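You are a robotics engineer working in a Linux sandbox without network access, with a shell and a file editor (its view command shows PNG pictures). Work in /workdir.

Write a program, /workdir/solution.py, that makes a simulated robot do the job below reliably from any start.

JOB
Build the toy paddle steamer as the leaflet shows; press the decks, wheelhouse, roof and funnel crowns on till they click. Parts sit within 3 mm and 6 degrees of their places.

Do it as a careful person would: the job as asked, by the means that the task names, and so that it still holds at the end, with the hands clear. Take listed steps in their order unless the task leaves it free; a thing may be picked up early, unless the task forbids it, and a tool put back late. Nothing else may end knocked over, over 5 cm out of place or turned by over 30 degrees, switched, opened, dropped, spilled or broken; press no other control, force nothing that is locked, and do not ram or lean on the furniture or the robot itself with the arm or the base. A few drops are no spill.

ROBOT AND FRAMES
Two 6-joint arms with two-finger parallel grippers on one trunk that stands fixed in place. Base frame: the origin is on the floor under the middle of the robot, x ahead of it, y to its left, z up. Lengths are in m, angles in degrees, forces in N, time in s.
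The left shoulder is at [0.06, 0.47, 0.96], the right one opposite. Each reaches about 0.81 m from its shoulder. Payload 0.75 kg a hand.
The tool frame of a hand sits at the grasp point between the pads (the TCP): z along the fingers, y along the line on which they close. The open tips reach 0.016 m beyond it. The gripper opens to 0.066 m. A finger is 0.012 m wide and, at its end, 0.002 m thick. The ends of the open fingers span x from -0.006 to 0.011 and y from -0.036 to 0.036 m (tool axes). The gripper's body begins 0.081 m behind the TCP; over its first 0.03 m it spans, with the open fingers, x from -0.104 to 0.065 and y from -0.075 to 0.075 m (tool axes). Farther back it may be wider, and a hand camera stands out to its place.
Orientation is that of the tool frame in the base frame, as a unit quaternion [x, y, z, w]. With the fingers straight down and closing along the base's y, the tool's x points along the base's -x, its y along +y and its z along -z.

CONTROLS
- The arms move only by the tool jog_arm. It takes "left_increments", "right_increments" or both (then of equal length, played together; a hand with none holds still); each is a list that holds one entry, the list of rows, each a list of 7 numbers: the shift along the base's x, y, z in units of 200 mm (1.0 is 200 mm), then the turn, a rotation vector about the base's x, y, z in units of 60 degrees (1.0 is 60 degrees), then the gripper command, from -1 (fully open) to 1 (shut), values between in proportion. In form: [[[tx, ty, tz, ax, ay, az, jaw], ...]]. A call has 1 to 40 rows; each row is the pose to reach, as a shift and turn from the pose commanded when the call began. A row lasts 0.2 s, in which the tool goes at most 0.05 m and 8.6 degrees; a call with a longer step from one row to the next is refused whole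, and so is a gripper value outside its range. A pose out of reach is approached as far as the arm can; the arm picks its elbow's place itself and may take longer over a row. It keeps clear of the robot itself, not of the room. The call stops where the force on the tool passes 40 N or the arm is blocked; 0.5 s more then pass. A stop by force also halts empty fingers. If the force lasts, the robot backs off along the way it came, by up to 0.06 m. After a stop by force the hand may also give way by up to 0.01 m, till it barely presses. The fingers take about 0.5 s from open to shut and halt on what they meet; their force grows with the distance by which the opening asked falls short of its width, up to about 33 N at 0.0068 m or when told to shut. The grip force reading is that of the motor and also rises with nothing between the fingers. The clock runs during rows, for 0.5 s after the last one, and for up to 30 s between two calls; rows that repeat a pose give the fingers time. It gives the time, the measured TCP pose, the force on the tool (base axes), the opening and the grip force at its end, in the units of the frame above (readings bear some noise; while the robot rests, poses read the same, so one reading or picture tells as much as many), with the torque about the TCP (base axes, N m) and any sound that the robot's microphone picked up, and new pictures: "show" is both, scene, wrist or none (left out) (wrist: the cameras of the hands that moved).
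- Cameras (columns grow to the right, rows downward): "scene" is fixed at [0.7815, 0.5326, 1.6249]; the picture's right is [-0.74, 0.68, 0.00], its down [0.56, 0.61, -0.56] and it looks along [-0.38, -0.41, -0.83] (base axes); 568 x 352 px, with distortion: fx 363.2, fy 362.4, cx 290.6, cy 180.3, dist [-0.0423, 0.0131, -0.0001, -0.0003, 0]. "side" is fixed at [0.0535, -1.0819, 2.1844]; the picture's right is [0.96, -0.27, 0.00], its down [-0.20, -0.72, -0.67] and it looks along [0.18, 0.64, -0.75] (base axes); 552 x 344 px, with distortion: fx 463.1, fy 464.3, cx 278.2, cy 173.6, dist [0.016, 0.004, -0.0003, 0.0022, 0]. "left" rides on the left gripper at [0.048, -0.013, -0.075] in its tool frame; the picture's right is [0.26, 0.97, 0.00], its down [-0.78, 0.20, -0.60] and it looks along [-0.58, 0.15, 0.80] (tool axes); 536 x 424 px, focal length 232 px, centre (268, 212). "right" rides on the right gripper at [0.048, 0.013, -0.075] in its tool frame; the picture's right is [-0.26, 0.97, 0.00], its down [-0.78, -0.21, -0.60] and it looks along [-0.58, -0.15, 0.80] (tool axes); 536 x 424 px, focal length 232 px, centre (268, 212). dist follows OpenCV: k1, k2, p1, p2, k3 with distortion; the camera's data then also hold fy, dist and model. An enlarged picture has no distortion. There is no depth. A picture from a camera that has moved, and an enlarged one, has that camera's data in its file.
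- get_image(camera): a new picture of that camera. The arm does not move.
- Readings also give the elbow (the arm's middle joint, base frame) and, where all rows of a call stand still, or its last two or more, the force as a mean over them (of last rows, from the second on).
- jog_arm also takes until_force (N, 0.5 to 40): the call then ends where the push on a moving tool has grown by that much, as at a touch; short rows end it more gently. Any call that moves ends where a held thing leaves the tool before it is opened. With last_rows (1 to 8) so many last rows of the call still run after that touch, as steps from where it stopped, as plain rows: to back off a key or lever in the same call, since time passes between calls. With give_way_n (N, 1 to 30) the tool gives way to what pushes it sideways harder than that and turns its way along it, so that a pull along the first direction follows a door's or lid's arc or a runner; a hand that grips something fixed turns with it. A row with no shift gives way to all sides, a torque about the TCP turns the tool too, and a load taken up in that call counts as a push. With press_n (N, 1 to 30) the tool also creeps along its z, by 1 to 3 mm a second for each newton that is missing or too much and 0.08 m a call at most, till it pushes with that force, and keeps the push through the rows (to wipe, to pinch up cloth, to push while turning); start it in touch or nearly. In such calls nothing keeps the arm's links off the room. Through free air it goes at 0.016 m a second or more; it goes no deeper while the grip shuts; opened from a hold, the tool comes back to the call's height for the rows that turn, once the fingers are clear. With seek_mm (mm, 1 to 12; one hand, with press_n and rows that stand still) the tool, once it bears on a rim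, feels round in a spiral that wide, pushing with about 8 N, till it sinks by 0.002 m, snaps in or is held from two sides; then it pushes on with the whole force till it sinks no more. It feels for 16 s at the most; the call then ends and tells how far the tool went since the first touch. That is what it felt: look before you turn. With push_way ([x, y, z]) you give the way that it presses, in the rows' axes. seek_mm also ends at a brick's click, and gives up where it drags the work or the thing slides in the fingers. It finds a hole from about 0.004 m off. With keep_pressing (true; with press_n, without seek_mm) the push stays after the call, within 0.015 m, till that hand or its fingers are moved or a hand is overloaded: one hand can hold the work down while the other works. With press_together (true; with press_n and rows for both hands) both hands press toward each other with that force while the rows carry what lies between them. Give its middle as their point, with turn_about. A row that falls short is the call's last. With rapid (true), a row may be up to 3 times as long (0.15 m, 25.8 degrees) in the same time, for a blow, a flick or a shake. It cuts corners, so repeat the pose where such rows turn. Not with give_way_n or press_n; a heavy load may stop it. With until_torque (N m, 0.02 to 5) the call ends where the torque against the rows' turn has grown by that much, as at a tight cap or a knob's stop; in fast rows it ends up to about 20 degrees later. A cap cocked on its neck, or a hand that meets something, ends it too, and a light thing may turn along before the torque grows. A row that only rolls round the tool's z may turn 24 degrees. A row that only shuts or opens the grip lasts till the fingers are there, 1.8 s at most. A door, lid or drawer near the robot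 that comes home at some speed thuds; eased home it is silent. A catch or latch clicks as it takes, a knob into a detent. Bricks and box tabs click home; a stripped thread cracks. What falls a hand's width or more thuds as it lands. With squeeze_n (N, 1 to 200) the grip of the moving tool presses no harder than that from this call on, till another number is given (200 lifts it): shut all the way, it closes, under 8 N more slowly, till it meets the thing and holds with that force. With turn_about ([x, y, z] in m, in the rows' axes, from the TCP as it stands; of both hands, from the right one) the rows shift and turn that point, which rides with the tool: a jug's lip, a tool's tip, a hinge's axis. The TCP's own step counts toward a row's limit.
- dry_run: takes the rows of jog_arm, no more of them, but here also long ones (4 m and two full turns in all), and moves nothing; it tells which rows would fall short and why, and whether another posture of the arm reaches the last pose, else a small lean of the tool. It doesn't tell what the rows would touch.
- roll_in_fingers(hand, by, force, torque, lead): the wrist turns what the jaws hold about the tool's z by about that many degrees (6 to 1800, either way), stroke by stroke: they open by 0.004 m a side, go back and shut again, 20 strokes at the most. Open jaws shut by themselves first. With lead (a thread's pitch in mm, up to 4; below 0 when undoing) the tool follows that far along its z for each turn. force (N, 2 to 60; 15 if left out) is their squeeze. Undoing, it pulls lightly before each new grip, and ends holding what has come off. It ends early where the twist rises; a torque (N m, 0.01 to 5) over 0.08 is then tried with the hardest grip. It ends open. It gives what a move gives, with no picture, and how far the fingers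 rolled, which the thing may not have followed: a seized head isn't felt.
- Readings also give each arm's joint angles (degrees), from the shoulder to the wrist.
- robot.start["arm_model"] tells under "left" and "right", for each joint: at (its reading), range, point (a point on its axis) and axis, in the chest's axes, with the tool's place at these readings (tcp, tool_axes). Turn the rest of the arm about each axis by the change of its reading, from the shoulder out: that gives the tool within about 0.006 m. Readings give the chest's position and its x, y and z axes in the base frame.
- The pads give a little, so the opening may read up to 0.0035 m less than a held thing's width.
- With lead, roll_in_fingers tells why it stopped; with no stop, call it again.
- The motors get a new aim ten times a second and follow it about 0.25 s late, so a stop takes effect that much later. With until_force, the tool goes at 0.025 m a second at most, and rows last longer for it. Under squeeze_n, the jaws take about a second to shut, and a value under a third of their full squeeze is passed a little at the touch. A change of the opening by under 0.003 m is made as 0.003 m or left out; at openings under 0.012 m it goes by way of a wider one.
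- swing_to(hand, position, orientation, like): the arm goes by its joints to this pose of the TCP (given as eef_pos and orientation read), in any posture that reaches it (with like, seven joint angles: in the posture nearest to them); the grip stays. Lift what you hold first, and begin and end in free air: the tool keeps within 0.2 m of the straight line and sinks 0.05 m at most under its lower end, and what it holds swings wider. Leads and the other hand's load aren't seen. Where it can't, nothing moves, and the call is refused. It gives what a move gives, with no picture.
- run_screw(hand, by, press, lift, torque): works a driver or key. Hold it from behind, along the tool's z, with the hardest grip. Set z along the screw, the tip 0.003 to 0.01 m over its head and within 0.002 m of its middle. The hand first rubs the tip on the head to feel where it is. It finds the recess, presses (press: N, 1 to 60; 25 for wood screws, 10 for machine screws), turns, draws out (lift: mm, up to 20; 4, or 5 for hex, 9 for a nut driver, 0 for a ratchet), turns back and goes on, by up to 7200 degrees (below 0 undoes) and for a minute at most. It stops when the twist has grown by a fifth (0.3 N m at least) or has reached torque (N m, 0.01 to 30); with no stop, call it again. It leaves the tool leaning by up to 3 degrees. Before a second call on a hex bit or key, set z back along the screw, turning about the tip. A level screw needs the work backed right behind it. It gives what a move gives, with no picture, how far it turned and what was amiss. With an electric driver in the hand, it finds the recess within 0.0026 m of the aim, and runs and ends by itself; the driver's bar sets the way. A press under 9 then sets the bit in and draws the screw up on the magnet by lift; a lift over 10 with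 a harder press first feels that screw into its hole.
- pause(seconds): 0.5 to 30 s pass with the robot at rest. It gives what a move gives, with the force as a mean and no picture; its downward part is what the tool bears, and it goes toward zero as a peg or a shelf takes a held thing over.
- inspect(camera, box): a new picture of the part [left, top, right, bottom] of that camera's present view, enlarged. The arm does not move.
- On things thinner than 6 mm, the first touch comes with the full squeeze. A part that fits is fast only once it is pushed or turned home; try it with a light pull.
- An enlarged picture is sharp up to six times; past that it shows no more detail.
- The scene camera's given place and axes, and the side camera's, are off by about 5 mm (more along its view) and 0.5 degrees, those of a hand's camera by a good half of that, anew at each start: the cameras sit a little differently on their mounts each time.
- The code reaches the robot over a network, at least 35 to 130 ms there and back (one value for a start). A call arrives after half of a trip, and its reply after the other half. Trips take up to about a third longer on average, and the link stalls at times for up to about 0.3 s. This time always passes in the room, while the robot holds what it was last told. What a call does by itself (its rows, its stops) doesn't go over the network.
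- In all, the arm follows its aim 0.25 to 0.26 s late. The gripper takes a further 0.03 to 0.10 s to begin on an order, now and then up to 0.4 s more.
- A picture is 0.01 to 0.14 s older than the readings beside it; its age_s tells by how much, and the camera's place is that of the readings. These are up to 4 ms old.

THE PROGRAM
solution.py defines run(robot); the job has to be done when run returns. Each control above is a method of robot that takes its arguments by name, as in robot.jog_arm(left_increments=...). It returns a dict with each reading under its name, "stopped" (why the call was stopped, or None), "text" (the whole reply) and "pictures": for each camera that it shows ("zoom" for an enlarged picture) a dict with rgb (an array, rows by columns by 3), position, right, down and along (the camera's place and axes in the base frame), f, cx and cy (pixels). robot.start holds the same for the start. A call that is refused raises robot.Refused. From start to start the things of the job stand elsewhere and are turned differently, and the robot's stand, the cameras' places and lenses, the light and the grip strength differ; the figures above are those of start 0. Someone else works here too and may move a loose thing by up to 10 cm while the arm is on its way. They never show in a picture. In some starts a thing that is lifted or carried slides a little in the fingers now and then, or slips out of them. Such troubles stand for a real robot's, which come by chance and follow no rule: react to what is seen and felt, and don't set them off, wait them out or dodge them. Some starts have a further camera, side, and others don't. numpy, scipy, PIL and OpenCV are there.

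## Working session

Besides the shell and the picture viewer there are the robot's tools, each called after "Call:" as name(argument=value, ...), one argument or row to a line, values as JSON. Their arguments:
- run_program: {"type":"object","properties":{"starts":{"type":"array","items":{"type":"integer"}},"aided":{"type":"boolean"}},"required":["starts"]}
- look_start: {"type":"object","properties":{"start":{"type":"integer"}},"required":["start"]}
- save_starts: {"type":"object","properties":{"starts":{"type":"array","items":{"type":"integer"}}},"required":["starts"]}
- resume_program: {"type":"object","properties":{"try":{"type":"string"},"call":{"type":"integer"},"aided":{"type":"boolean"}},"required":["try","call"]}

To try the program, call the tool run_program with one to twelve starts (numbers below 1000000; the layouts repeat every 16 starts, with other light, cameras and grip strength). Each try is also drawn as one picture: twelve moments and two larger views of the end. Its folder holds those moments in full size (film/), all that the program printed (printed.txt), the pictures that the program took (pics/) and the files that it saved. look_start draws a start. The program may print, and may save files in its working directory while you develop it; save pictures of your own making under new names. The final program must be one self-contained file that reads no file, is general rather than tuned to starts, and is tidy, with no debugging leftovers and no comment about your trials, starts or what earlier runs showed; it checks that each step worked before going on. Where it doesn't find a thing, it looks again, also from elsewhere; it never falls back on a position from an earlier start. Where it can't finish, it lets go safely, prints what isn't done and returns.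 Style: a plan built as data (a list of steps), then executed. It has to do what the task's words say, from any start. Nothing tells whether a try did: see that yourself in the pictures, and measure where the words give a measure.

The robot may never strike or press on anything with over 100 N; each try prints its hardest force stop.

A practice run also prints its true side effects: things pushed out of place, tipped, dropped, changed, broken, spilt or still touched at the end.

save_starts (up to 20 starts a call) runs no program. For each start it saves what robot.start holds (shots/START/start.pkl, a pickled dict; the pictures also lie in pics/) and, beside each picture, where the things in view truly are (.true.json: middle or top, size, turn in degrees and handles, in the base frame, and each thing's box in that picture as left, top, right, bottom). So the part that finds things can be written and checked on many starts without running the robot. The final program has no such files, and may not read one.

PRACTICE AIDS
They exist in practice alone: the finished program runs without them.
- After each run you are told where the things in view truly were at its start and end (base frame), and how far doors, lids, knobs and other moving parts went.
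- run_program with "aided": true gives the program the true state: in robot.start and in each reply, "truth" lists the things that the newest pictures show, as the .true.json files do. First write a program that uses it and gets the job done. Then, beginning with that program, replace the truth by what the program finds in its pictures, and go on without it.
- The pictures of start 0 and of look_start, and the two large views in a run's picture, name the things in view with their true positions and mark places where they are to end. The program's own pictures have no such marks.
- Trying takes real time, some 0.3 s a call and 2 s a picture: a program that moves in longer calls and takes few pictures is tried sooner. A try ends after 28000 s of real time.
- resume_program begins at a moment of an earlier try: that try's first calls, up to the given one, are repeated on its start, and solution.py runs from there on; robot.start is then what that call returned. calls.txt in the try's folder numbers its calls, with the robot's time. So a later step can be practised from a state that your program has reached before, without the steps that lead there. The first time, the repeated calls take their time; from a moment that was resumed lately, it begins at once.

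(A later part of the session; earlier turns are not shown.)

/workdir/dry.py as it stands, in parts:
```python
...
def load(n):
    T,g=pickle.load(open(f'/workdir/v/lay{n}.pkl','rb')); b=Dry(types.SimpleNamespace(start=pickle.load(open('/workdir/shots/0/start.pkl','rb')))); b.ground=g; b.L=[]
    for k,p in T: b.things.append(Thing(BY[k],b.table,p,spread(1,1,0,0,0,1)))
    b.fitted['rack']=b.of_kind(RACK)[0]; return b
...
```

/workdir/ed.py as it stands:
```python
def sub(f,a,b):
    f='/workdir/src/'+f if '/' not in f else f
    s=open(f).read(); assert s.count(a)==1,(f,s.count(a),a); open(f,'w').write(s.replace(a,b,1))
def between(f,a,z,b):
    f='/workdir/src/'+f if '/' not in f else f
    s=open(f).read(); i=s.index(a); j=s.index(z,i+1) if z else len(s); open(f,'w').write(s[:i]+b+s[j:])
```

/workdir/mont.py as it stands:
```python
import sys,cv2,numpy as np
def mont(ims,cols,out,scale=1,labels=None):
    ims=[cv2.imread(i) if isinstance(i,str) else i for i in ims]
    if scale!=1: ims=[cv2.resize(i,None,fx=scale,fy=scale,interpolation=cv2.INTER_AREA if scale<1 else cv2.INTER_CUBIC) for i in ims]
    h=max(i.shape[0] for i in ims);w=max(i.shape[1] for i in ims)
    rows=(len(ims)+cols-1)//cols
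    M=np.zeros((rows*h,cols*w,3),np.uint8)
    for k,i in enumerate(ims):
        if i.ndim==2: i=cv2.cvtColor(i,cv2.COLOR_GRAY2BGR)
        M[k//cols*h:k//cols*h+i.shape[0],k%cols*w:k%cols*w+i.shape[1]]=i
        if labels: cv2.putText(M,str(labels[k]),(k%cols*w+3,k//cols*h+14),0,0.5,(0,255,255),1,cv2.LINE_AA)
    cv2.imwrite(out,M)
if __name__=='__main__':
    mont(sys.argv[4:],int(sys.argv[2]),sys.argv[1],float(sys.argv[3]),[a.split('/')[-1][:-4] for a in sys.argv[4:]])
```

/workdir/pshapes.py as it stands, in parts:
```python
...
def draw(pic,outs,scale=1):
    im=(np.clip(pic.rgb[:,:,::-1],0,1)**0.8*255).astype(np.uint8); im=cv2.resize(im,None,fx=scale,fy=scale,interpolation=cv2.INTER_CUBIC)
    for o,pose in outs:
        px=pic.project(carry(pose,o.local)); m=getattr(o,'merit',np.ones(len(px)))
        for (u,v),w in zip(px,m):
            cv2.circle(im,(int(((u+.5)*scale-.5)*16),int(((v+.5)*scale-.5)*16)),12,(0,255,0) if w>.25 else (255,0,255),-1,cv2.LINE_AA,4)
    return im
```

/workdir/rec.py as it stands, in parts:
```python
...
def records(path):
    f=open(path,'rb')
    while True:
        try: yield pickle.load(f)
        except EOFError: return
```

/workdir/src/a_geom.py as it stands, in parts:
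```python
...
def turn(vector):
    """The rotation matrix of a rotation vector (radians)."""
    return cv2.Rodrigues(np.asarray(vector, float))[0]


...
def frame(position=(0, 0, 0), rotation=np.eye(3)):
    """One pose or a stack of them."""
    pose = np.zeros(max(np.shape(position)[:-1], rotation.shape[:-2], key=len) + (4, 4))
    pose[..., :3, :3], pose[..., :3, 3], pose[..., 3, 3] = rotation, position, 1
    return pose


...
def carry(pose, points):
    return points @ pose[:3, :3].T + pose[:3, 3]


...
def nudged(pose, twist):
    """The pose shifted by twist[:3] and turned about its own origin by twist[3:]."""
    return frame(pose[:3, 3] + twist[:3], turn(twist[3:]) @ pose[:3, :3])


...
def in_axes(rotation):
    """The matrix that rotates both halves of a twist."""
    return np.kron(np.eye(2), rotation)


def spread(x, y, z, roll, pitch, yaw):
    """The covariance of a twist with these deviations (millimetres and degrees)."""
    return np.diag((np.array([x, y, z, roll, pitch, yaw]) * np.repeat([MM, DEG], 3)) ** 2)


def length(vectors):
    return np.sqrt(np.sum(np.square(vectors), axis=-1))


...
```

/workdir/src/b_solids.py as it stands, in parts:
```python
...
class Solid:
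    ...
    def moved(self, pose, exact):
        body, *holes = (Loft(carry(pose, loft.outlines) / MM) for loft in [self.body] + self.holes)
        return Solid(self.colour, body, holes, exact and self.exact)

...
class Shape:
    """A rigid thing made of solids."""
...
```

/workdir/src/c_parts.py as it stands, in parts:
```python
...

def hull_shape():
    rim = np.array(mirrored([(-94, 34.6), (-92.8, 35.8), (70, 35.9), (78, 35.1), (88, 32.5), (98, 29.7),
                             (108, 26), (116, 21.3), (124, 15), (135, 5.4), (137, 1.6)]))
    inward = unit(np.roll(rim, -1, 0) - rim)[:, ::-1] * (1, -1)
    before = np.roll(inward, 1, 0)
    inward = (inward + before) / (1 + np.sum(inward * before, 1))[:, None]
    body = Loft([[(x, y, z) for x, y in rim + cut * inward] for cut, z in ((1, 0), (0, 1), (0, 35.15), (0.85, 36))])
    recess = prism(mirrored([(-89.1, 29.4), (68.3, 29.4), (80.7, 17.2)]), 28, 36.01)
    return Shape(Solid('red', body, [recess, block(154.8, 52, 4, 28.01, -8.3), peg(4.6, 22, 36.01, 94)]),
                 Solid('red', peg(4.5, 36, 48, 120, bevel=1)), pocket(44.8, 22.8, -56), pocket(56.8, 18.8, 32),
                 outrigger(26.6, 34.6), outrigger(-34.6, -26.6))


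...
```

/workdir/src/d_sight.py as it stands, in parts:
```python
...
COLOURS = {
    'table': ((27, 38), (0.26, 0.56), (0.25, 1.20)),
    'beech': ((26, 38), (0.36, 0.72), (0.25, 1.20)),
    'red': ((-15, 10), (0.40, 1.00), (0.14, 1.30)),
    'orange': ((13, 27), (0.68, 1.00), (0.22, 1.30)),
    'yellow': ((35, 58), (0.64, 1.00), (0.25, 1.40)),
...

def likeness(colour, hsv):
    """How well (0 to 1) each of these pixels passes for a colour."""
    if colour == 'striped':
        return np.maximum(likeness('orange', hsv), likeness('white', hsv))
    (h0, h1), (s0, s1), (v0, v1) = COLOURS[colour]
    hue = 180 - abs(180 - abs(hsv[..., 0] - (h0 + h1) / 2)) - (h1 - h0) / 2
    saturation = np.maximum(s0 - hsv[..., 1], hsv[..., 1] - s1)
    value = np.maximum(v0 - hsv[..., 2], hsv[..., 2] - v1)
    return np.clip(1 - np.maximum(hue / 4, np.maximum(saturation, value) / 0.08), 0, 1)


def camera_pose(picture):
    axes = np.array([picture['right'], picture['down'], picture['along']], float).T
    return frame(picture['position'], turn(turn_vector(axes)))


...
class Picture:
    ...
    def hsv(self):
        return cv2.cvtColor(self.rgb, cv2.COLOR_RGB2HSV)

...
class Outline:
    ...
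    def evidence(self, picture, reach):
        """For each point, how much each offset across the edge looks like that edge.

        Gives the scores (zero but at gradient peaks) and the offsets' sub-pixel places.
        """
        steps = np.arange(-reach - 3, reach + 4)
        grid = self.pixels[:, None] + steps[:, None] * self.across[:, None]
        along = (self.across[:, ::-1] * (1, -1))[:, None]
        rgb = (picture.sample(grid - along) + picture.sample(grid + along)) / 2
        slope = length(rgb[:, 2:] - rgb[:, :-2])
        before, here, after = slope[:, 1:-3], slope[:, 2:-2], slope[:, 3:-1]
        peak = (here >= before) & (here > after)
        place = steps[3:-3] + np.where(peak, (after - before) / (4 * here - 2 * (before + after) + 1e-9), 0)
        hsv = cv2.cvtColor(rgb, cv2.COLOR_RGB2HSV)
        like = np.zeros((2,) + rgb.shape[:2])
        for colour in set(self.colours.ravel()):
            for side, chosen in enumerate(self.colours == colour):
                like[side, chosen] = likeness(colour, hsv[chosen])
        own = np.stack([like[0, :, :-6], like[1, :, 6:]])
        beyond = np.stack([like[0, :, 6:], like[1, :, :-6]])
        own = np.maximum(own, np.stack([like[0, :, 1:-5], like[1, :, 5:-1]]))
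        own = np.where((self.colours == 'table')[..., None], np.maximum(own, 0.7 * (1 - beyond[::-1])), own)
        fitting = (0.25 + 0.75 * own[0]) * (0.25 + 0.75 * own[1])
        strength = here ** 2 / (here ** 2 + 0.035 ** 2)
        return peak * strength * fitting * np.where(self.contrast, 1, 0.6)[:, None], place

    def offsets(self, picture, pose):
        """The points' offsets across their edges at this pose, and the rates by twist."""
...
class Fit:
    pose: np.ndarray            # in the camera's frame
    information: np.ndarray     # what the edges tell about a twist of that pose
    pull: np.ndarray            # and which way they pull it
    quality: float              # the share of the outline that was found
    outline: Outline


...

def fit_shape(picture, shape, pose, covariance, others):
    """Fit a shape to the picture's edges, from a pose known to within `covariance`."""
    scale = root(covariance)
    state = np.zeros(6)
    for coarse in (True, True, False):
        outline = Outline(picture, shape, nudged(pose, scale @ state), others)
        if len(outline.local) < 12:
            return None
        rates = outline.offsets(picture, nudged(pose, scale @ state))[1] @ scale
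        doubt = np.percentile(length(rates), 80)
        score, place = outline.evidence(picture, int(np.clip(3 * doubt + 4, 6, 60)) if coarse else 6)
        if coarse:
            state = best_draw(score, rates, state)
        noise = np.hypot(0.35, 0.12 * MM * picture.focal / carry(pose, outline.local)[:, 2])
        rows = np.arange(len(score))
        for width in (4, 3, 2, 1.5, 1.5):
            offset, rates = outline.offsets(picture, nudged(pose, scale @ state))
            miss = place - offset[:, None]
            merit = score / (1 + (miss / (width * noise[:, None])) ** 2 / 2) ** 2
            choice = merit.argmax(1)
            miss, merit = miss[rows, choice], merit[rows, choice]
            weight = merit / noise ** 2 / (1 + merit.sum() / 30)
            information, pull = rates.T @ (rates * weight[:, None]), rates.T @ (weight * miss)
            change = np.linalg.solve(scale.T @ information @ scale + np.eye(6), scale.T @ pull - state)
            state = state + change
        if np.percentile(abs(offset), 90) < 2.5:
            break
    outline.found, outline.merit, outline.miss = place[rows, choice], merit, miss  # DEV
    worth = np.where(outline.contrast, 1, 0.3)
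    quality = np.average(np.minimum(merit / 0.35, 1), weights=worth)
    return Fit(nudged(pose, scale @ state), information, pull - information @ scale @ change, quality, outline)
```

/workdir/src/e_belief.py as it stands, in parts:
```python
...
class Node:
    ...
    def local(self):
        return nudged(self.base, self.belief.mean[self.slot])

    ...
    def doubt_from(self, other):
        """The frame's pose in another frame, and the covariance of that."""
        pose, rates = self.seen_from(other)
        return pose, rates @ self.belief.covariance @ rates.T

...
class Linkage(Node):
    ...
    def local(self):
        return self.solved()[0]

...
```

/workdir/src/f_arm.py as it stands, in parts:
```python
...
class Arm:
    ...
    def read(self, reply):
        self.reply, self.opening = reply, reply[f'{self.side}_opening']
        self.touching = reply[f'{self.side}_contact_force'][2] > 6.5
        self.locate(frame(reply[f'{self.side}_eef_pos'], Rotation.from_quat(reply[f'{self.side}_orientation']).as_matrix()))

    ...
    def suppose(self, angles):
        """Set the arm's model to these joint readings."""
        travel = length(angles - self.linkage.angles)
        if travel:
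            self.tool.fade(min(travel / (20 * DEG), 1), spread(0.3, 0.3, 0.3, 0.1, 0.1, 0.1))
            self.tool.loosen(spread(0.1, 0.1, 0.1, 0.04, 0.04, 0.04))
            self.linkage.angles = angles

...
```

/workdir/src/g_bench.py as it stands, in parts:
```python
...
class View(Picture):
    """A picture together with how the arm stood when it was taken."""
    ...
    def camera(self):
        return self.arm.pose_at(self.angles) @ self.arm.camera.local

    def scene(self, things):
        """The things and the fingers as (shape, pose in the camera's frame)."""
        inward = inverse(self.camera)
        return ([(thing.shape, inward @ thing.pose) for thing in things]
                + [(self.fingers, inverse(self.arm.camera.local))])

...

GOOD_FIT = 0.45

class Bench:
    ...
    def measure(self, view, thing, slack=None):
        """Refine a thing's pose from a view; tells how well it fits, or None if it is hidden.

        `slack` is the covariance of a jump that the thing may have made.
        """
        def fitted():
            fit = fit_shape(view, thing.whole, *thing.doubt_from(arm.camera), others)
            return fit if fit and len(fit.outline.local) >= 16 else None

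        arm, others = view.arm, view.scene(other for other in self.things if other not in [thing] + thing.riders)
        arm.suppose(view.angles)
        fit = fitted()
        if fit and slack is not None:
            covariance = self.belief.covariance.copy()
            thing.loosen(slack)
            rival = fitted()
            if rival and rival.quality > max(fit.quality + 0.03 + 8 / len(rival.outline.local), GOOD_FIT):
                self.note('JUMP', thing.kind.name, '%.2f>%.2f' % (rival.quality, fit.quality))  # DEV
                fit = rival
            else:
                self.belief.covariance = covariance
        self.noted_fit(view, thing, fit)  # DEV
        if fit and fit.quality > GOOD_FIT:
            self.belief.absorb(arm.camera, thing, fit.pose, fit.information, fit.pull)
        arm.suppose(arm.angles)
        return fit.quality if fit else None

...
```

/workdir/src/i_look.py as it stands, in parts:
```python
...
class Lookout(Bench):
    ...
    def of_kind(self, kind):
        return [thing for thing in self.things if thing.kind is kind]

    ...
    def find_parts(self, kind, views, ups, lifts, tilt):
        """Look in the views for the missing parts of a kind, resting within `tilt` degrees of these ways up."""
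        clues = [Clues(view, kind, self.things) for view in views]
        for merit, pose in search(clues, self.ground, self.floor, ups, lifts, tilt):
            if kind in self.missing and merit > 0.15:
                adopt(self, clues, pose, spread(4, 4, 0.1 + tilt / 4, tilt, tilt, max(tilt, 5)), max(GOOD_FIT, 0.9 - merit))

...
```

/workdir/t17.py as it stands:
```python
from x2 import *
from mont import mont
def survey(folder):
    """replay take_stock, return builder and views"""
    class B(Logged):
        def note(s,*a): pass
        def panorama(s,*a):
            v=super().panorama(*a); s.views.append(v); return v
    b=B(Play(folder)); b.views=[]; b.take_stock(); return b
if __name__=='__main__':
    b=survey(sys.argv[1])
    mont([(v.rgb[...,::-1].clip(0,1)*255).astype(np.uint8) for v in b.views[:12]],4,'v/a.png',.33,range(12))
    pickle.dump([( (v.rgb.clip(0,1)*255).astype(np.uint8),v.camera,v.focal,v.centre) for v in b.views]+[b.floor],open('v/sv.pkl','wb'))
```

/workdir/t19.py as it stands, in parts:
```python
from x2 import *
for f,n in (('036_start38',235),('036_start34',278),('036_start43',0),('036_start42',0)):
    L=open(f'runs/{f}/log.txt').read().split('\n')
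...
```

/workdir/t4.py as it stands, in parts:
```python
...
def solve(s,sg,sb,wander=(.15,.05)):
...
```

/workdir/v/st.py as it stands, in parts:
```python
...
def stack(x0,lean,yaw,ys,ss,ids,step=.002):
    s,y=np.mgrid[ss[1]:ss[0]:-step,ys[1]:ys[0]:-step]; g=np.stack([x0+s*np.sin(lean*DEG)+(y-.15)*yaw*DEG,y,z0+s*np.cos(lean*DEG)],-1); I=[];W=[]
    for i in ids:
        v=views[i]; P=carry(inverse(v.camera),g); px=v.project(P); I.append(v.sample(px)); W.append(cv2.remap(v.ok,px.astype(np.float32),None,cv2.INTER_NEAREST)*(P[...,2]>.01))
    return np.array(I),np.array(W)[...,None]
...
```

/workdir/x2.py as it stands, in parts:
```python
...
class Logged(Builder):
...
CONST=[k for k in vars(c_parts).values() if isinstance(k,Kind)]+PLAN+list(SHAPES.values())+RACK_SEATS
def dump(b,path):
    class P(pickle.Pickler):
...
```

```bash
cd /workdir && cat > reg.py <<'EOF'
"""Iterate over logged looks: (folder, n, builder, view, [things])."""
from x2 import *
import re,glob,x2
_g={}
def undump2(path):
    d=os.path.dirname(path)
    if d not in _g: _g[d]=pickle.load(open(d+'/ground.pkl','rb'))
    class Q(pickle.Unpickler):
        def persistent_load(s,i): return None if i=='robot' else [] if i=='list' else _g[d] if i=='ground' else CONST[i]
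    b=Q(open(path,'rb')).load(); b.note=lambda *a:None; return b
def looks(folder,every=1,only=None,upto=9999):
    L={int(m[1]):[re.match(r'(.*?) (\d\.\d\d)',w.strip()).groups() for w in m[2].split(';')] for m in re.finditer(r'\[(\d+) \d+s\]   look (.+)',open(f'runs/{folder}/log.txt').read())}
    L={n:w for n,w in L.items() if not only or any(k in only for k,_ in w)}; L={n:L[n] for n in list(L)[::every]}
    for n,(name,kw,out) in enumerate(records(f'runs/{folder}/rec.pkl')):
        if n>upto: return
        if n in L:
            b=undump2(f'runs/{folder}/s/{n}.pkl'); arm=[a for a in b.arms if a.side==kw['camera']][0]
            v=View(out['pictures'].get('zoom') or out['pictures'][arm.side],b.wood[arm],arm)
            T=[min(b.of_kind(KIND[k]),key=lambda t:length(t.middle-carry(arm.tool.pose,PINCH))) for k,_ in L[n] if not only or k in only]
            yield n,b,v,T
KIND={k.name:k for k in CONST if isinstance(k,Kind)}
def fit(b,v,t,shape=None,slack=None,off=None):
    others=v.scene(o for o in b.things if o not in [t]+t.riders)
    pose,cov=t.doubt_from(v.arm.camera)
    if slack is not None: R=in_axes(v.camera[:3,:3].T); cov=cov+R@slack@R.T
    if off is not None: pose=pose@off
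    return fit_shape(v,shape or t.whole,pose,cov,others)
EOF
cat > t21.py <<'EOF'
from reg import *
import inspect
src=inspect.getsource(c_parts.hull_shape)
def mk(*subs):
    s=src
    for a,b in subs: assert a in s,a; s=s.replace(a,b)
    g=dict(vars(c_parts)); exec(s,g); return g['hull_shape']()
# residual along x of features after a free fit
R={}
for f in ['033_start32','033_start33','033_start35','036_start38','036_start43','036_start42','036_start34']:
    for n,b,v,T in looks(f,1,['hull'],330):
        t=T[0]
        if len(t.riders)>2: break
        F=fit(b,v,t,slack=spread(1,1,.5,.1,.1,.3))
        if not F or F.quality<.6: continue
        o=F.outline; rate=(o.offsets(v,F.pose)[1][:,:3]@F.pose[:3,:3])*MM; P=o.local/MM; r=[]
        for name,m in dict(slot=(abs(P[:,0]+124)<8),stern=abs(P[:,0]+93.5)<1,r0=abs(P[:,0]+89.1)<.1,mot=(abs(P[:,0]+56)<27)&(abs(P[:,1])<15),bal=(abs(P[:,0]-32)<33)&(abs(P[:,1])<13),r1=abs(P[:,0]-80.7)<.1,cut=(abs(P[:,0]-74.5)<6)&(abs(abs(P[:,1])-23)<6),mast=length(P[:,:2]-(94,0))<5,boll=length(P[:,:2]-(120,0))<5,tip=P[:,0]>126).items():
            w=o.merit*m*(o.merit>.3); s=(w*rate[:,0]**2).sum()
            if s>8: R.setdefault(name,[]).append((w*rate[:,0]*o.miss).sum()/s); r.append('%s %.1f'%(name,R[name][-1]))
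        if len(r)>6: print(f,n,*r)
for k,v in R.items(): print(k,len(v),np.median(v).round(2))
EOF
python t21.py | tail -40
```

```text
stern 31 -0.0
cut 23 0.0
bal 73 0.0
r0 22 -0.02
mot 56 0.02
r1 14 -0.08
slot 3 -0.01
mast 2 -0.06
boll 3 0.08
tip 1 0.18
```

```bash
cd /workdir && cat > t22.py <<'EOF'
from reg import *
from t17 import survey
from mont import mont
b=survey('036_start43'); t=b.of_kind(HULL)[0]; ims=[]
for k in (4,3):
    v=b.views[k]; v.arm.suppose(v.angles); F=fit(b,v,t); print(F.quality)
    im=pshapes.draw(v,[(F.outline,F.pose)],3 if k==3 else 2.6); p=F.outline.pixels*(3 if k==3 else 2.6); a,c=(p.min(0)-15).astype(int),(p.max(0)+15).astype(int); ims.append(im[a[1]:c[1],a[0]:c[0]])
mont(ims,1,'v/a.png')
EOF
python t22.py
```

```text
0.6711500706183409
0.7206287021054266
```

View /workdir/v/a.png

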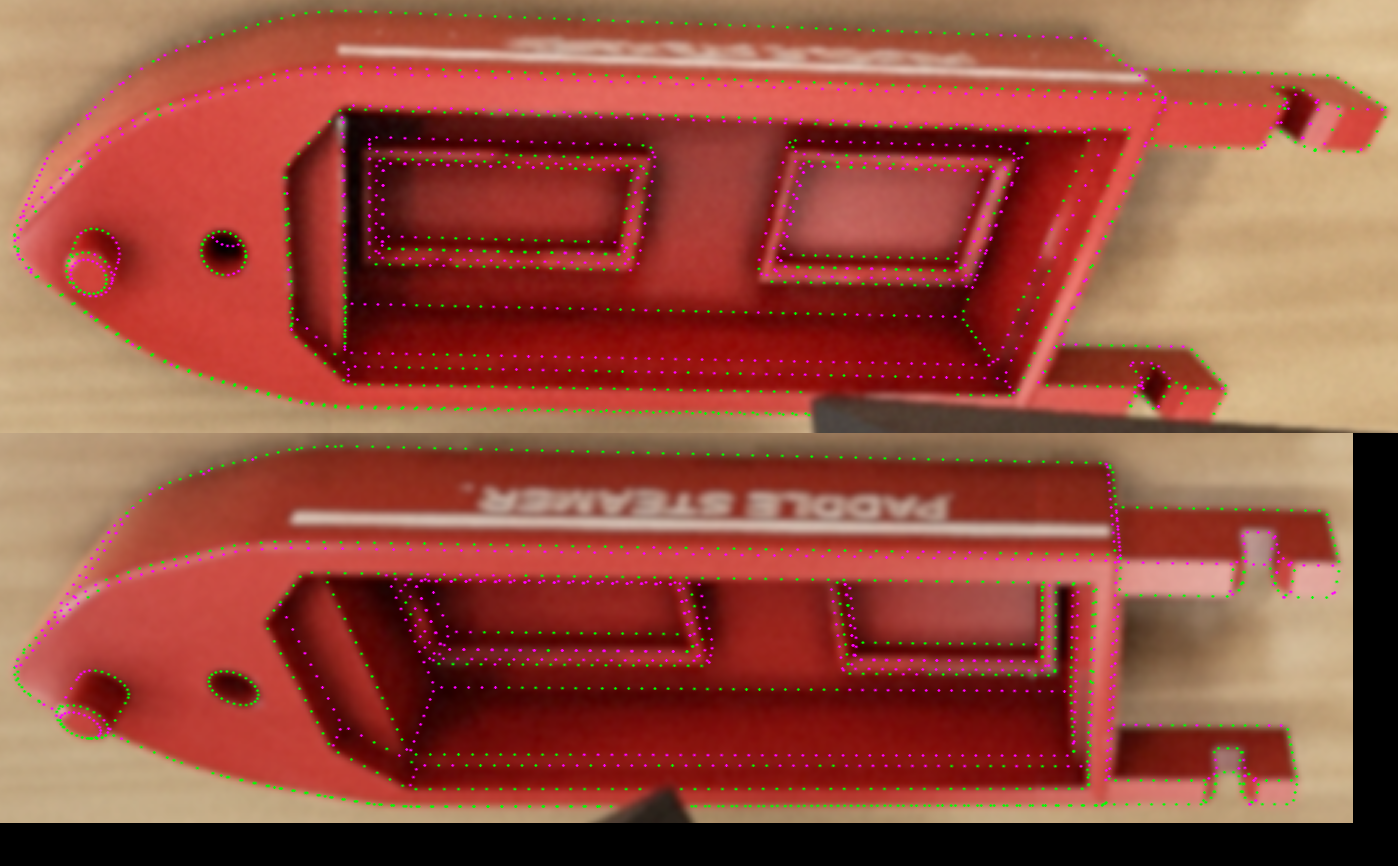

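```bash
cd /workdir && cat > t23.py <<'EOF'
from reg import *
from t17 import survey
H=HULL.shape
def scaled(s,dx):
    T=np.diag([s,1,1,1.]); T[0,3]=dx*MM
    return Shape(*[x.moved(T,True) if not isinstance(x.body,Lathe) else Solid('red',peg(4.5,36,48,120*s+dx,bevel=1)) for x in H.solids])
for f in sys.argv[1:]:
    b=survey(f); t=b.of_kind(HULL)[0]; out=[]
    for s in (.986,.993,1,1.007):
        S=scaled(s,0); q=[]; dz=[]
        for v in b.views:
            v.arm.suppose(v.angles); F=fit(b,v,t,S,spread(2,2,2,.1,.1,.3))
            if F and len(F.outline.local)>300 and np.ptp(F.outline.local[:,0])>.2: q.append(F.outline.merit.mean()); dz.append(((v.camera@F.pose)[2,3]-b.floor)/MM)
        print(f,s,len(q),np.mean(q).round(3),np.round(dz,1))
EOF
python t23.py 036_start43 036_start38 & python t23.py 036_start42 036_start34; wait
```

```text
036_start43 0.986 7 0.277 [ 1.2  0.1  2.1 -1.5 -1.8 -0.5  0.1]
036_start43 0.993 8 0.291 [-0.7  0.   0.6  0.7  0.9 -1.5 -0.4  1.1]
036_start43 1 8 0.301 [-0.8 -1.2 -0.7 -0.5 -0.6 -2.1 -0.8 -0. ]
036_start43 1.007 8 0.293 [-1.3 -2.4 -1.9 -1.6 -0.3 -2.2 -1.7 -1.1]
036_start38 0.986 6 0.318 [1.5 2.6 0.4 1.5 2.4 2. ]
036_start38 0.993 6 0.34 [0.2 1.3 0.7 0.6 1.1 1.2]
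036_start38 1 6 0.344 [-1.2 -0.1  0.1 -0.8 -0.2  0.3]
036_start38 1.007 6 0.32 [-2.5 -1.4  0.6 -2.  -1.6 -0.1]
036_start42 0.986 8 0.332 [ 2.  -1.4  1.9  1.9  1.7  0.1 -0.   0.1]
036_start42 0.993 8 0.354 [ 0.6 -1.   0.6  0.6  0.2  0.5  0.3 -0.2]
036_start42 1 8 0.359 [-0.9 -1.5 -0.8 -0.7 -1.2 -0.3 -0.3 -0.3]
036_start42 1.007 8 0.348 [-2.3 -2.1 -2.1 -2.  -2.5 -0.8 -1.1 -0.5]
036_start34 0.986 7 0.293 [0.3 1.3 0.8 1.3 1.  2.2 1.4]
036_start34 0.993 7 0.313 [-0.1  0.   0.4  1.2 -0.5  0.8  0.8]
036_start34 1 7 0.323 [-0.6 -1.2 -0.5  0.4 -2.  -0.5  0.2]
036_start34 1.007 7 0.306 [-0.8 -2.4 -1.5 -0.4 -3.4 -1.7 -0.2]
```

```bash
cd /workdir
cat > t24.py <<'EOF'
from reg import *
import collections
RUNS=['033_start32','033_start33','033_start35','033_start39','033_start41','036_start38','036_start43','036_start42','036_start34','036_start37']
UP={'036_start34':499,'036_start37':135,'036_start42':515,'036_start38':250}
def one(f):
    R=[]; rng=np.random.default_rng(1)
    for n,b,v,T in looks(f,3,upto=UP.get(f,9999)):
        for t in T:
            if t in b.fitted.values() and t.kind is not HULL: continue
            F=fit(b,v,t)
            if not F or len(F.outline.local)<16: continue
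            a=rng.uniform(0,6.3); d=22+t.shape.girth/MM*.3; R3=t.pose[:3,:3]
            off=frame(R3.T@np.array([d*np.cos(a),d*np.sin(a),0])*MM,R3.T@turn(Z*rng.normal()*.4)@R3)
            G=fit(b,v,t,slack=SHOVE,off=off)
            R.append((f,n,t.kind.name,F.quality,len(F.outline.local),G.quality if G and len(G.outline.local)>=40 else np.nan))
    return R
if __name__=='__main__':
    import multiprocessing as mp
    R=sum(mp.Pool(2).map(one,RUNS),[]); pickle.dump(R,open('v/q.pkl','wb'))
    for k in sorted({r[2] for r in R}):
        r=sorted([x for x in R if x[2]==k and x[4]>=40],key=lambda x:x[3]); q=np.array([x[3] for x in r]); g=np.array([x[5] for x in r])
        print('%-13s %3d pos'%(k,len(r)),np.percentile(q,[0,5,50]).round(2),'neg',np.nanpercentile(g,[50,95,100]).round(2),[(x[0][4:].replace('start',''),x[1],x[4]) for x in r[:3]])
EOF
time python t24.py
```

```text
ballast        40 pos [0.39 0.65 0.81] neg [0.13 0.39 0.56] [('42', 264, 509), ('34', 211, 426), ('42', 126, 422)]
crown          37 pos [0.59 0.64 0.76] neg [0.09 0.18 0.23] [('43', 695, 283), ('43', 745, 282), ('32', 625, 290)]
flag           31 pos [0.52 0.57 0.8 ] neg [0.11 0.25 0.3 ] [('35', 806, 168), ('35', 792, 168), ('35', 800, 168)]
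funnel         42 pos [0.63 0.67 0.83] neg [0.09 0.17 0.24] [('39', 519, 513), ('32', 539, 521), ('43', 610, 512)]
hull          231 pos [0.18 0.43 0.66] neg [0.12 0.38 0.54] [('39', 619, 343), ('32', 442, 191), ('41', 439, 71)]
life ring      22 pos [0.45 0.51 0.64] neg [0.15 0.31 0.42] [('43', 839, 299), ('43', 850, 385), ('41', 892, 381)]
main deck      46 pos [0.43 0.5  0.7 ] neg [0.09 0.35 0.53] [('42', 353, 538), ('42', 489, 597), ('42', 374, 441)]
mast           24 pos [0.44 0.52 0.74] neg [0.14 0.32 0.48] [('35', 733, 283), ('41', 748, 235), ('33', 824, 273)]
motor          40 pos [0.36 0.87 0.95] neg [0.17 0.48 0.56] [('38', 117, 487), ('42', 213, 403), ('42', 196, 472)]
paddle wheel   52 pos [0.04 0.57 0.82] neg [0.12 0.3  0.35] [('39', 69, 649), ('43', 69, 639), ('39', 299, 622)]
pillar         83 pos [0.57 0.61 0.75] neg [0.12 0.26 0.49] [('34', 435, 169), ('35', 442, 154), ('32', 414, 148)]
roof           19 pos [0.71 0.73 0.82] neg [0.12 0.32 0.34] [('41', 712, 361), ('43', 777, 419), ('41', 719, 361)]
saloon         18 pos [0.61 0.64 0.74] neg [0.24 0.4  0.46] [('34', 329, 719), ('39', 316, 685), ('32', 321, 532)]
upper deck     21 pos [0.54 0.64 0.69] neg [0.14 0.48 0.57] [('39', 477, 876), ('43', 566, 888), ('39', 461, 974)]
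wheelhouse     17 pos [0.7  0.72 0.87] neg [0.25 0.46 0.49] [('39', 571, 396), ('39', 556, 399), ('32', 575, 420)]
real	0m29.005s
user	0m51.932s
sys	0m1.760s
```

```bash
cd /workdir && cat > t25.py <<'EOF'
import pickle,sys
from mont import mont
R=pickle.load(open('v/q.pkl','rb'))
S=sorted([r for r in R if r[2]=='hull' and r[4]>150],key=lambda r:r[3])[:7]+[min([r for r in R if r[2]==k],key=lambda r:r[3]) for k in ('life ring','mast')]
mont([f'runs/{r[0]}/o/{r[1]}.jpg' for r in S],3,'v/a.png',.9,['%s %d %.2f %d'%(r[0][-2:],r[1],r[3],r[4]) for r in S])
EOF
python t25.py
```

```text
(no output)
```

View /workdir/v/a.png

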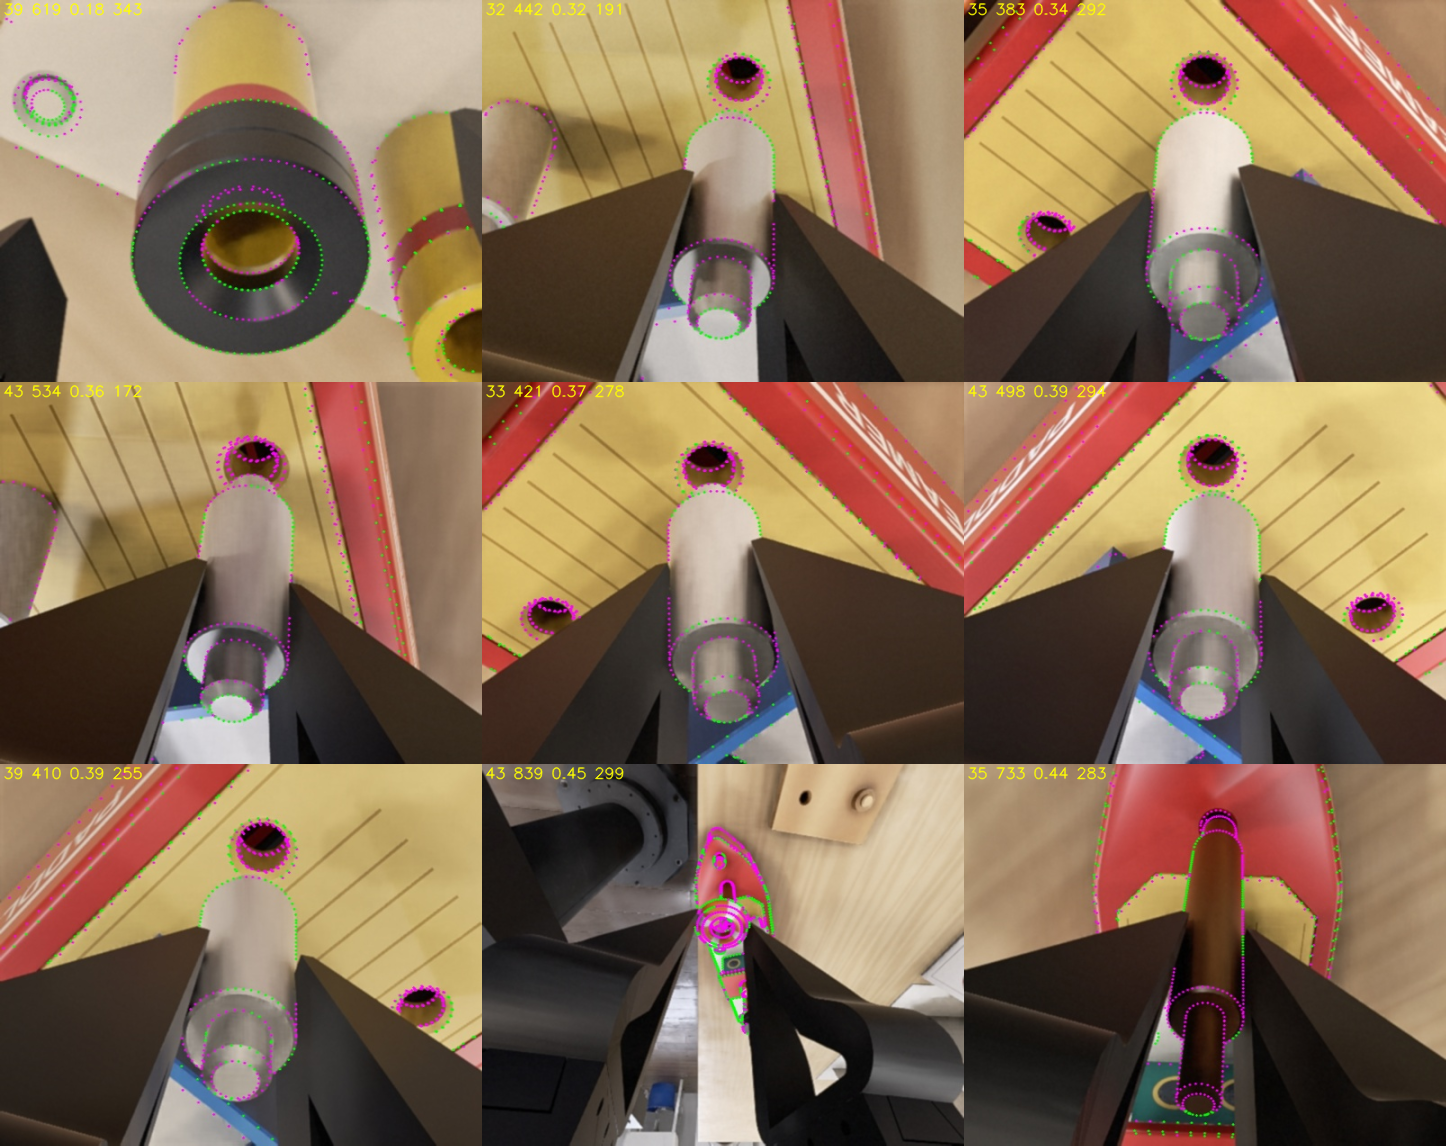

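```bash
cd /workdir && python - <<'EOF'
from ed import *
between('d_sight.py','def likeness(','def camera_pose','''def misfit(colour, hsv):
    """How far each of these pixels lies outside a colour's range; 1 is clearly outside."""
    if colour == 'striped':
        return np.minimum(misfit('orange', hsv), misfit('white', hsv))
    (h0, h1), (s0, s1), (v0, v1) = COLOURS[colour]
    hue = 180 - abs(180 - abs(hsv[..., 0] - (h0 + h1) / 2)) - (h1 - h0) / 2
    saturation = np.maximum(s0 - hsv[..., 1], hsv[..., 1] - s1)
    value = np.maximum(v0 - hsv[..., 2], hsv[..., 2] - v1)
    return np.maximum(hue / 4, np.maximum(saturation, value) / 0.08).clip(0)


def likeness(colour, hsv):
    """How well (0 to 1) each of these pixels passes for a colour."""
    return (1 - misfit(colour, hsv)).clip(0)


import os,json; P=dict(dict(rel=1,far=4,floor=.25,tol=1,inner=.3,cr=1,st=.035,sat=.35,mm=.12),**json.loads(os.environ.get('P','{}')))
''')
between('d_sight.py','        like = np.zeros((2,) + rgb','        return peak * strength','''        misfits = np.zeros((2,) + rgb.shape[:2])
        for colour in set(self.colours.ravel()):
            for side, chosen in enumerate(self.colours == colour):
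                misfits[side, chosen] = misfit(colour, hsv[chosen])
        own = np.minimum([misfits[0, :, :-6], misfits[1, :, 6:]], [misfits[0, :, 1:-5], misfits[1, :, 5:-1]])
        beyond = np.stack([misfits[0, :, 6:], misfits[1, :, :-6]])
        like = np.maximum(1 - own / np.where(self.contrast,1,P['cr'])[:,None], P['rel']*(beyond - own).clip(0, 1) * (1 - own / P['far'])).clip(0)
        like = np.where((self.colours == 'table')[..., None], np.maximum(like, 0.7 * beyond[::-1].clip(0, 1)), like)
        fitting = np.prod(P['floor'] + (1-P['floor']) * like, 0)
        strength = here ** 2 / (here ** 2 + P['st'] ** 2)
''')
sub('d_sight.py','''    worth = np.where(outline.contrast, 1, 0.3)
    quality = np.average(np.minimum(merit / 0.35, 1), weights=worth)''','''    noise = np.hypot(0.35, P['mm'] * MM * picture.focal / carry(pose, outline.local)[:, 2])
    found = (score / (1 + ((place - offset[:, None]) / (1.5 * P['tol'] * noise[:, None])) ** 2 / 2) ** 2).max(1)
    quality = np.average(np.minimum(found / P['sat'], 1), weights=np.where(outline.contrast, 1, P['inner']))''')
s=open('t24.py').read()
s=s.replace("    for k in sorted(","""    q=np.array([x[3] for x in R if x[4]>=60 and x[:2] not in (('033_start39',69),('036_start42',264))]); g=np.array([x[5] for x in R if x[4]>=60]); g=g[g==g]
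    th=min(np.arange(.2,.8,.01),key=lambda t:(q<t).sum()+(g>t).sum())
    print(os.environ.get('P'),np.percentile(q,[1,5,50]).round(2),np.percentile(g,[50,95,99]).round(2),'th %.2f'%th,(q<th).sum(),(g>th).sum())
    if '-v' in sys.argv:
      for k in sorted(""")
open('t24.py','w').write(s)
EOF
for p in '{"rel":0}' '{}' '{"far":8}' '{"cr":3}' '{"mm":0.25}' '{"inner":0.1}' '{"floor":0.1}' '{"st":0.025}' '{"st":0.05}' '{"sat":0.25}' '{"sat":0.5}'; do P=$p python t24.py; done
```

```text
{"rel":0} [0.37 0.5  0.73] [0.12 0.38 0.52] th 0.43 14 22
{} [0.49 0.6  0.8 ] [0.13 0.42 0.56] th 0.50 8 14
{"far":8} [0.52 0.61 0.81] [0.14 0.46 0.59] th 0.51 5 22
{"cr":3} [0.5  0.61 0.81] [0.13 0.41 0.56] th 0.57 18 4
{"mm":0.25} [0.62 0.7  0.87] [0.18 0.48 0.6 ] th 0.61 7 5
{"inner":0.1} [0.53 0.65 0.85] [0.13 0.46 0.59] th 0.57 13 10
{"floor":0.1} [0.44 0.56 0.75] [0.09 0.37 0.53] th 0.48 12 13
{"st":0.025} [0.51 0.61 0.81] [0.16 0.44 0.57] th 0.58 20 6
{"st":0.05} [0.48 0.58 0.78] [0.11 0.39 0.53] th 0.49 9 12
{"sat":0.25} [0.56 0.65 0.85] [0.16 0.48 0.58] th 0.58 10 9
{"sat":0.5} [0.41 0.52 0.73] [0.1  0.37 0.53] th 0.42 8 23
```

```bash
cd /workdir && for p in '{"mm":0.35,"cr":3}' '{"mm":0.25,"cr":3,"st":0.05,"sat":0.3}' '{"mm":0.25,"cr":3,"floor":0.1,"far":6,"sat":0.3}' '{"mm":0.25,"tol":1.5,"cr":3,"floor":0.15,"far":6}'  '{"mm":0.3,"cr":3,"floor":0.15,"far":6,"st":0.045,"sat":0.3,"inner":0.2}' ; do P=$p python t24.py; done; P='{"mm":0.3,"cr":3,"floor":0.15,"far":6,"st":0.045,"sat":0.3}' python t24.py -v
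```

```text
{"mm":0.35,"cr":3} [0.69 0.77 0.91] [0.21 0.49 0.63] th 0.64 4 6
{"mm":0.25,"cr":3,"st":0.05,"sat":0.3} [0.67 0.74 0.89] [0.17 0.46 0.61] th 0.65 5 3
{"mm":0.25,"cr":3,"floor":0.1,"far":6,"sat":0.3} [0.64 0.72 0.88] [0.16 0.46 0.61] th 0.62 5 6
{"mm":0.25,"tol":1.5,"cr":3,"floor":0.15,"far":6} [0.68 0.77 0.9 ] [0.19 0.53 0.65] th 0.66 4 6
{"mm":0.3,"cr":3,"floor":0.15,"far":6,"st":0.045,"sat":0.3,"inner":0.2} [0.69 0.77 0.91] [0.17 0.49 0.63] th 0.65 3 5
{"mm":0.3,"cr":3,"floor":0.15,"far":6,"st":0.045,"sat":0.3} [0.67 0.75 0.89] [0.17 0.48 0.62] th 0.64 3 5
ballast        40 pos [0.48 0.71 0.96] neg [0.17 0.56 0.77] [('42', 264, 508), ('42', 126, 422), ('34', 211, 426)]
crown          37 pos [0.66 0.72 0.91] neg [0.15 0.33 0.45] [('43', 695, 283), ('43', 745, 282), ('35', 667, 286)]
flag           31 pos [0.75 0.77 0.92] neg [0.13 0.45 0.46] [('39', 835, 231), ('35', 806, 168), ('35', 800, 168)]
funnel         42 pos [0.89 0.9  0.98] neg [0.1  0.23 0.37] [('39', 537, 483), ('41', 553, 325), ('41', 591, 480)]
hull          231 pos [0.35 0.73 0.85] neg [0.15 0.5  0.68] [('39', 619, 318), ('32', 442, 191), ('35', 806, 63)]
life ring      22 pos [0.69 0.7  0.79] neg [0.21 0.41 0.44] [('35', 761, 294), ('43', 850, 385), ('43', 839, 299)]
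main deck      46 pos [0.67 0.75 0.86] neg [0.15 0.52 0.58] [('42', 353, 538), ('34', 268, 612), ('34', 274, 615)]
mast           24 pos [0.77 0.79 0.96] neg [0.22 0.4  0.82] [('41', 748, 235), ('35', 733, 283), ('43', 813, 287)]
motor          40 pos [0.85 0.91 0.99] neg [0.2  0.52 0.59] [('42', 196, 472), ('42', 88, 470), ('42', 78, 469)]
paddle wheel   52 pos [0.04 0.74 0.95] neg [0.19 0.37 0.47] [('39', 69, 649), ('43', 69, 639), ('39', 299, 621)]
pillar         83 pos [0.73 0.78 0.94] neg [0.18 0.44 0.62] [('39', 438, 170), ('35', 477, 178), ('43', 463, 156)]
roof           19 pos [0.89 0.9  0.96] neg [0.15 0.36 0.39] [('43', 777, 419), ('33', 777, 409), ('35', 700, 424)]
saloon         18 pos [0.78 0.79 0.85] neg [0.35 0.44 0.48] [('32', 311, 686), ('32', 321, 532), ('43', 402, 684)]
upper deck     21 pos [0.74 0.75 0.82] neg [0.2  0.54 0.67] [('39', 477, 876), ('39', 471, 877), ('43', 560, 885)]
wheelhouse     17 pos [0.74 0.76 0.94] neg [0.34 0.49 0.5 ] [('39', 556, 399), ('39', 571, 396), ('39', 565, 396)]
```

```bash
cd /workdir && python - <<'EOF'
from ed import *
between('d_sight.py','import os,json','def camera_pose','')
between('d_sight.py','        like = np.maximum(1 - own /','        return peak * strength','''        distinct = (beyond - own).clip(0, 1) * (1 - own / 6)
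        like = np.where(self.contrast[:, None], np.maximum(1 - own, distinct), 1 - own / 3).clip(0)
        like = np.where((self.colours == 'table')[..., None], np.maximum(like, 0.7 * beyond[::-1].clip(0, 1)), like)
        fitting = np.prod(0.15 + 0.85 * like, 0)
        strength = here ** 2 / (here ** 2 + 0.045 ** 2)
''')
between('d_sight.py',"        noise = np.hypot(0.35, 0.12",None,'''        sharp, lenient = np.hypot(0.35, np.outer((0.12, 0.3), MM * picture.focal / carry(pose, outline.local)[:, 2]))
        rows = np.arange(len(score))
        for width in (4, 3, 2, 1.5, 1.5):
            offset, rates = outline.offsets(picture, nudged(pose, scale @ state))
            misses = place - offset[:, None]
            merits = damped(score, misses, width * sharp)
            miss, merit = misses[rows, merits.argmax(1)], merits.max(1)
            weight = merit / sharp ** 2 / (1 + merit.sum() / 30)
            information, pull = rates.T @ (rates * weight[:, None]), rates.T @ (weight * miss)
            change = np.linalg.solve(scale.T @ information @ scale + np.eye(6), scale.T @ pull - state)
            state = state + change
        if np.percentile(abs(offset), 90) < 2.5:
            break
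    outline.merit, outline.miss = merit, miss  # DEV
    shares = np.minimum([damped(score, misses, 1.5 * lenient).max(1) / 0.3, merit / 0.4], 1)
    quality, closeness = np.average(shares, 1, np.where(outline.contrast, 1, 0.3))
    return Fit(nudged(pose, scale @ state), information, pull - information @ scale @ change, quality, closeness, outline)
''')
sub('d_sight.py','def fit_shape(','''def damped(score, misses, tolerance):
    """The edges' scores, lowered the more the farther they lie from where they should."""
    return score / (1 + (misses / tolerance[:, None]) ** 2 / 2) ** 2


def fit_shape(''')
sub('d_sight.py',"    outline: Outline\n","    closeness: float            # the share that it matches exactly\n    outline: Outline\n")
sub('g_bench.py','GOOD_FIT = 0.45','GOOD_FIT = 0.58')
sub('g_bench.py',"if rival and rival.quality > max(fit.quality + 0.03 + 8 / len(rival.outline.local), GOOD_FIT):","if rival and rival.quality > GOOD_FIT and rival.closeness > fit.closeness + 0.03 + 8 / len(rival.outline.local):")
sub('i_look.py','0.9 - merit','1.0 - merit')
EOF
cat det.py | head -40; ls runs | tr '\n' ' '
```

```text
from x1 import *
import glob,types
LAY=pickle.load(open('/workdir/layouts.pkl','rb'))
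def replay(s):
    st,log=pickle.load(open(glob.glob(f'/workdir/runs/01[67]_start{s}/log.pkl')[0],'rb'))
    b=Bench(types.SimpleNamespace(start=st)); views=[]
    for i,l in list(enumerate(log))[::4]:
        arm=b.arms[l['hand']=='right']; arm.read(l['read']); b.wood.setdefault(arm,wood_colour(l)); views.append(View(sharpened(l,[(m['box'],m) for m in log[i+1:i+3]]),b.wood[arm],arm)); l['box'] or b.measure_fingers(views[-1])
    return b,views
UP=((0,0,1),)
def truthdist(s,kind,pose):
    P=[T for k,T in map(pshapes.truth_pose,LAY[s]) if KK[k] is kind]
    return min([length((T-pose)[:2,3])/MM for T in P] or [-1])
if __name__=='__main__':
  for s in [int(a) for a in sys.argv[1:] if a!='-v']:
    b,views=replay(s); print('== layout',s); ground=Ground(views,[],.74)
    for kind,n in ((HULL,1),(MAIN_DECK,1),(SALOON,1),(WHEELHOUSE,1),(WHEEL,1),(UPPER_DECK,1),(ROOF,1),(FUNNEL,2),(MAST,1),(BALLAST,1),(PILLAR,4),(RING,1),(MOTOR,1),(CROWN,2),(FLAG,1)):
        t0=time.time(); fl=b.table.pose[2,3]; ups=((.92,.38,0),) if kind is WHEEL else UP; lifts={MAST:[4],RING:[25],FLAG:[0,8,17]}.get(kind,[0])
        clues=[Clues(v,kind,b.things) for v in views]
        if kind is HULL: R=sorted([f for c in clues for f in search([c],ground,fl,ups,lifts)[:1]],key=lambda f:-f[0])[:3]
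        else: R=search(clues,ground,fl,ups,lifts)
        t1=time.time(); Q=[]
        out=[]; got=0; bad=False
        for sc,p in R:
            t=adopt(b,clues,p,spread(*([15,15] if kind is HULL else [4,4]),.1,.05,.05,5) if kind is not WHEEL else spread(4,4,1,12,12,5),max(.35,.8-sc)); got+=bool(t)
            d=truthdist(s,kind,t.pose if t else p); out.append(f'{sc:.2f}({d:.0f})'+f'q{np.mean(b.qualities[:3]):.2f}'+'X'*(not t)); bad|=bool(t) and (d>25 and kind is not CROWN or sc+np.mean(b.qualities[:3])<.95) or not t
            if got==n: break
        if kind is HULL: ground=Ground(views,b.things,b.table.pose[2,3])
        if kind is RING and got and any(t.kind is MAST for t in b.things):
            m,r=[[t for t in b.things if t.kind is k][0].local[:3,3] for k in (MAST,RING)]; t=Thing(RACK,b.table,at(*m[:2]/MM,0,math.atan2(*(r-m)[1::-1])/DEG),spread(3,3,.1,.05,.05,2)); b.things.append(t); Q.append(np.mean([x for x in [b.measure(v,t) for v in views] if x is not None] or [0]))
        if bad or got<n or '-v' in sys.argv: print(f'{kind.name:12s}',*out[:n+2])
    pickle.dump(([(t.kind.name,t.local) for t in b.things],Ground(views,b.things,b.table.pose[2,3])),open(f'v/lay{s}.pkl','wb'))
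008_start7 016_start0 016_start1 016_start2 016_start3 016_start4 016_start5 016_start6 016_start7 017_start10 017_start11 017_start12 017_start13 017_start14 017_start15 017_start8 017_start9 031_start23 031_start24 032_start24 032_start7 033_start32 033_start33 033_start35 033_start39 033_start41 034_start33 035_start48 035_start51 036_start34 036_start37 036_start38 036_start42 036_start43 
```

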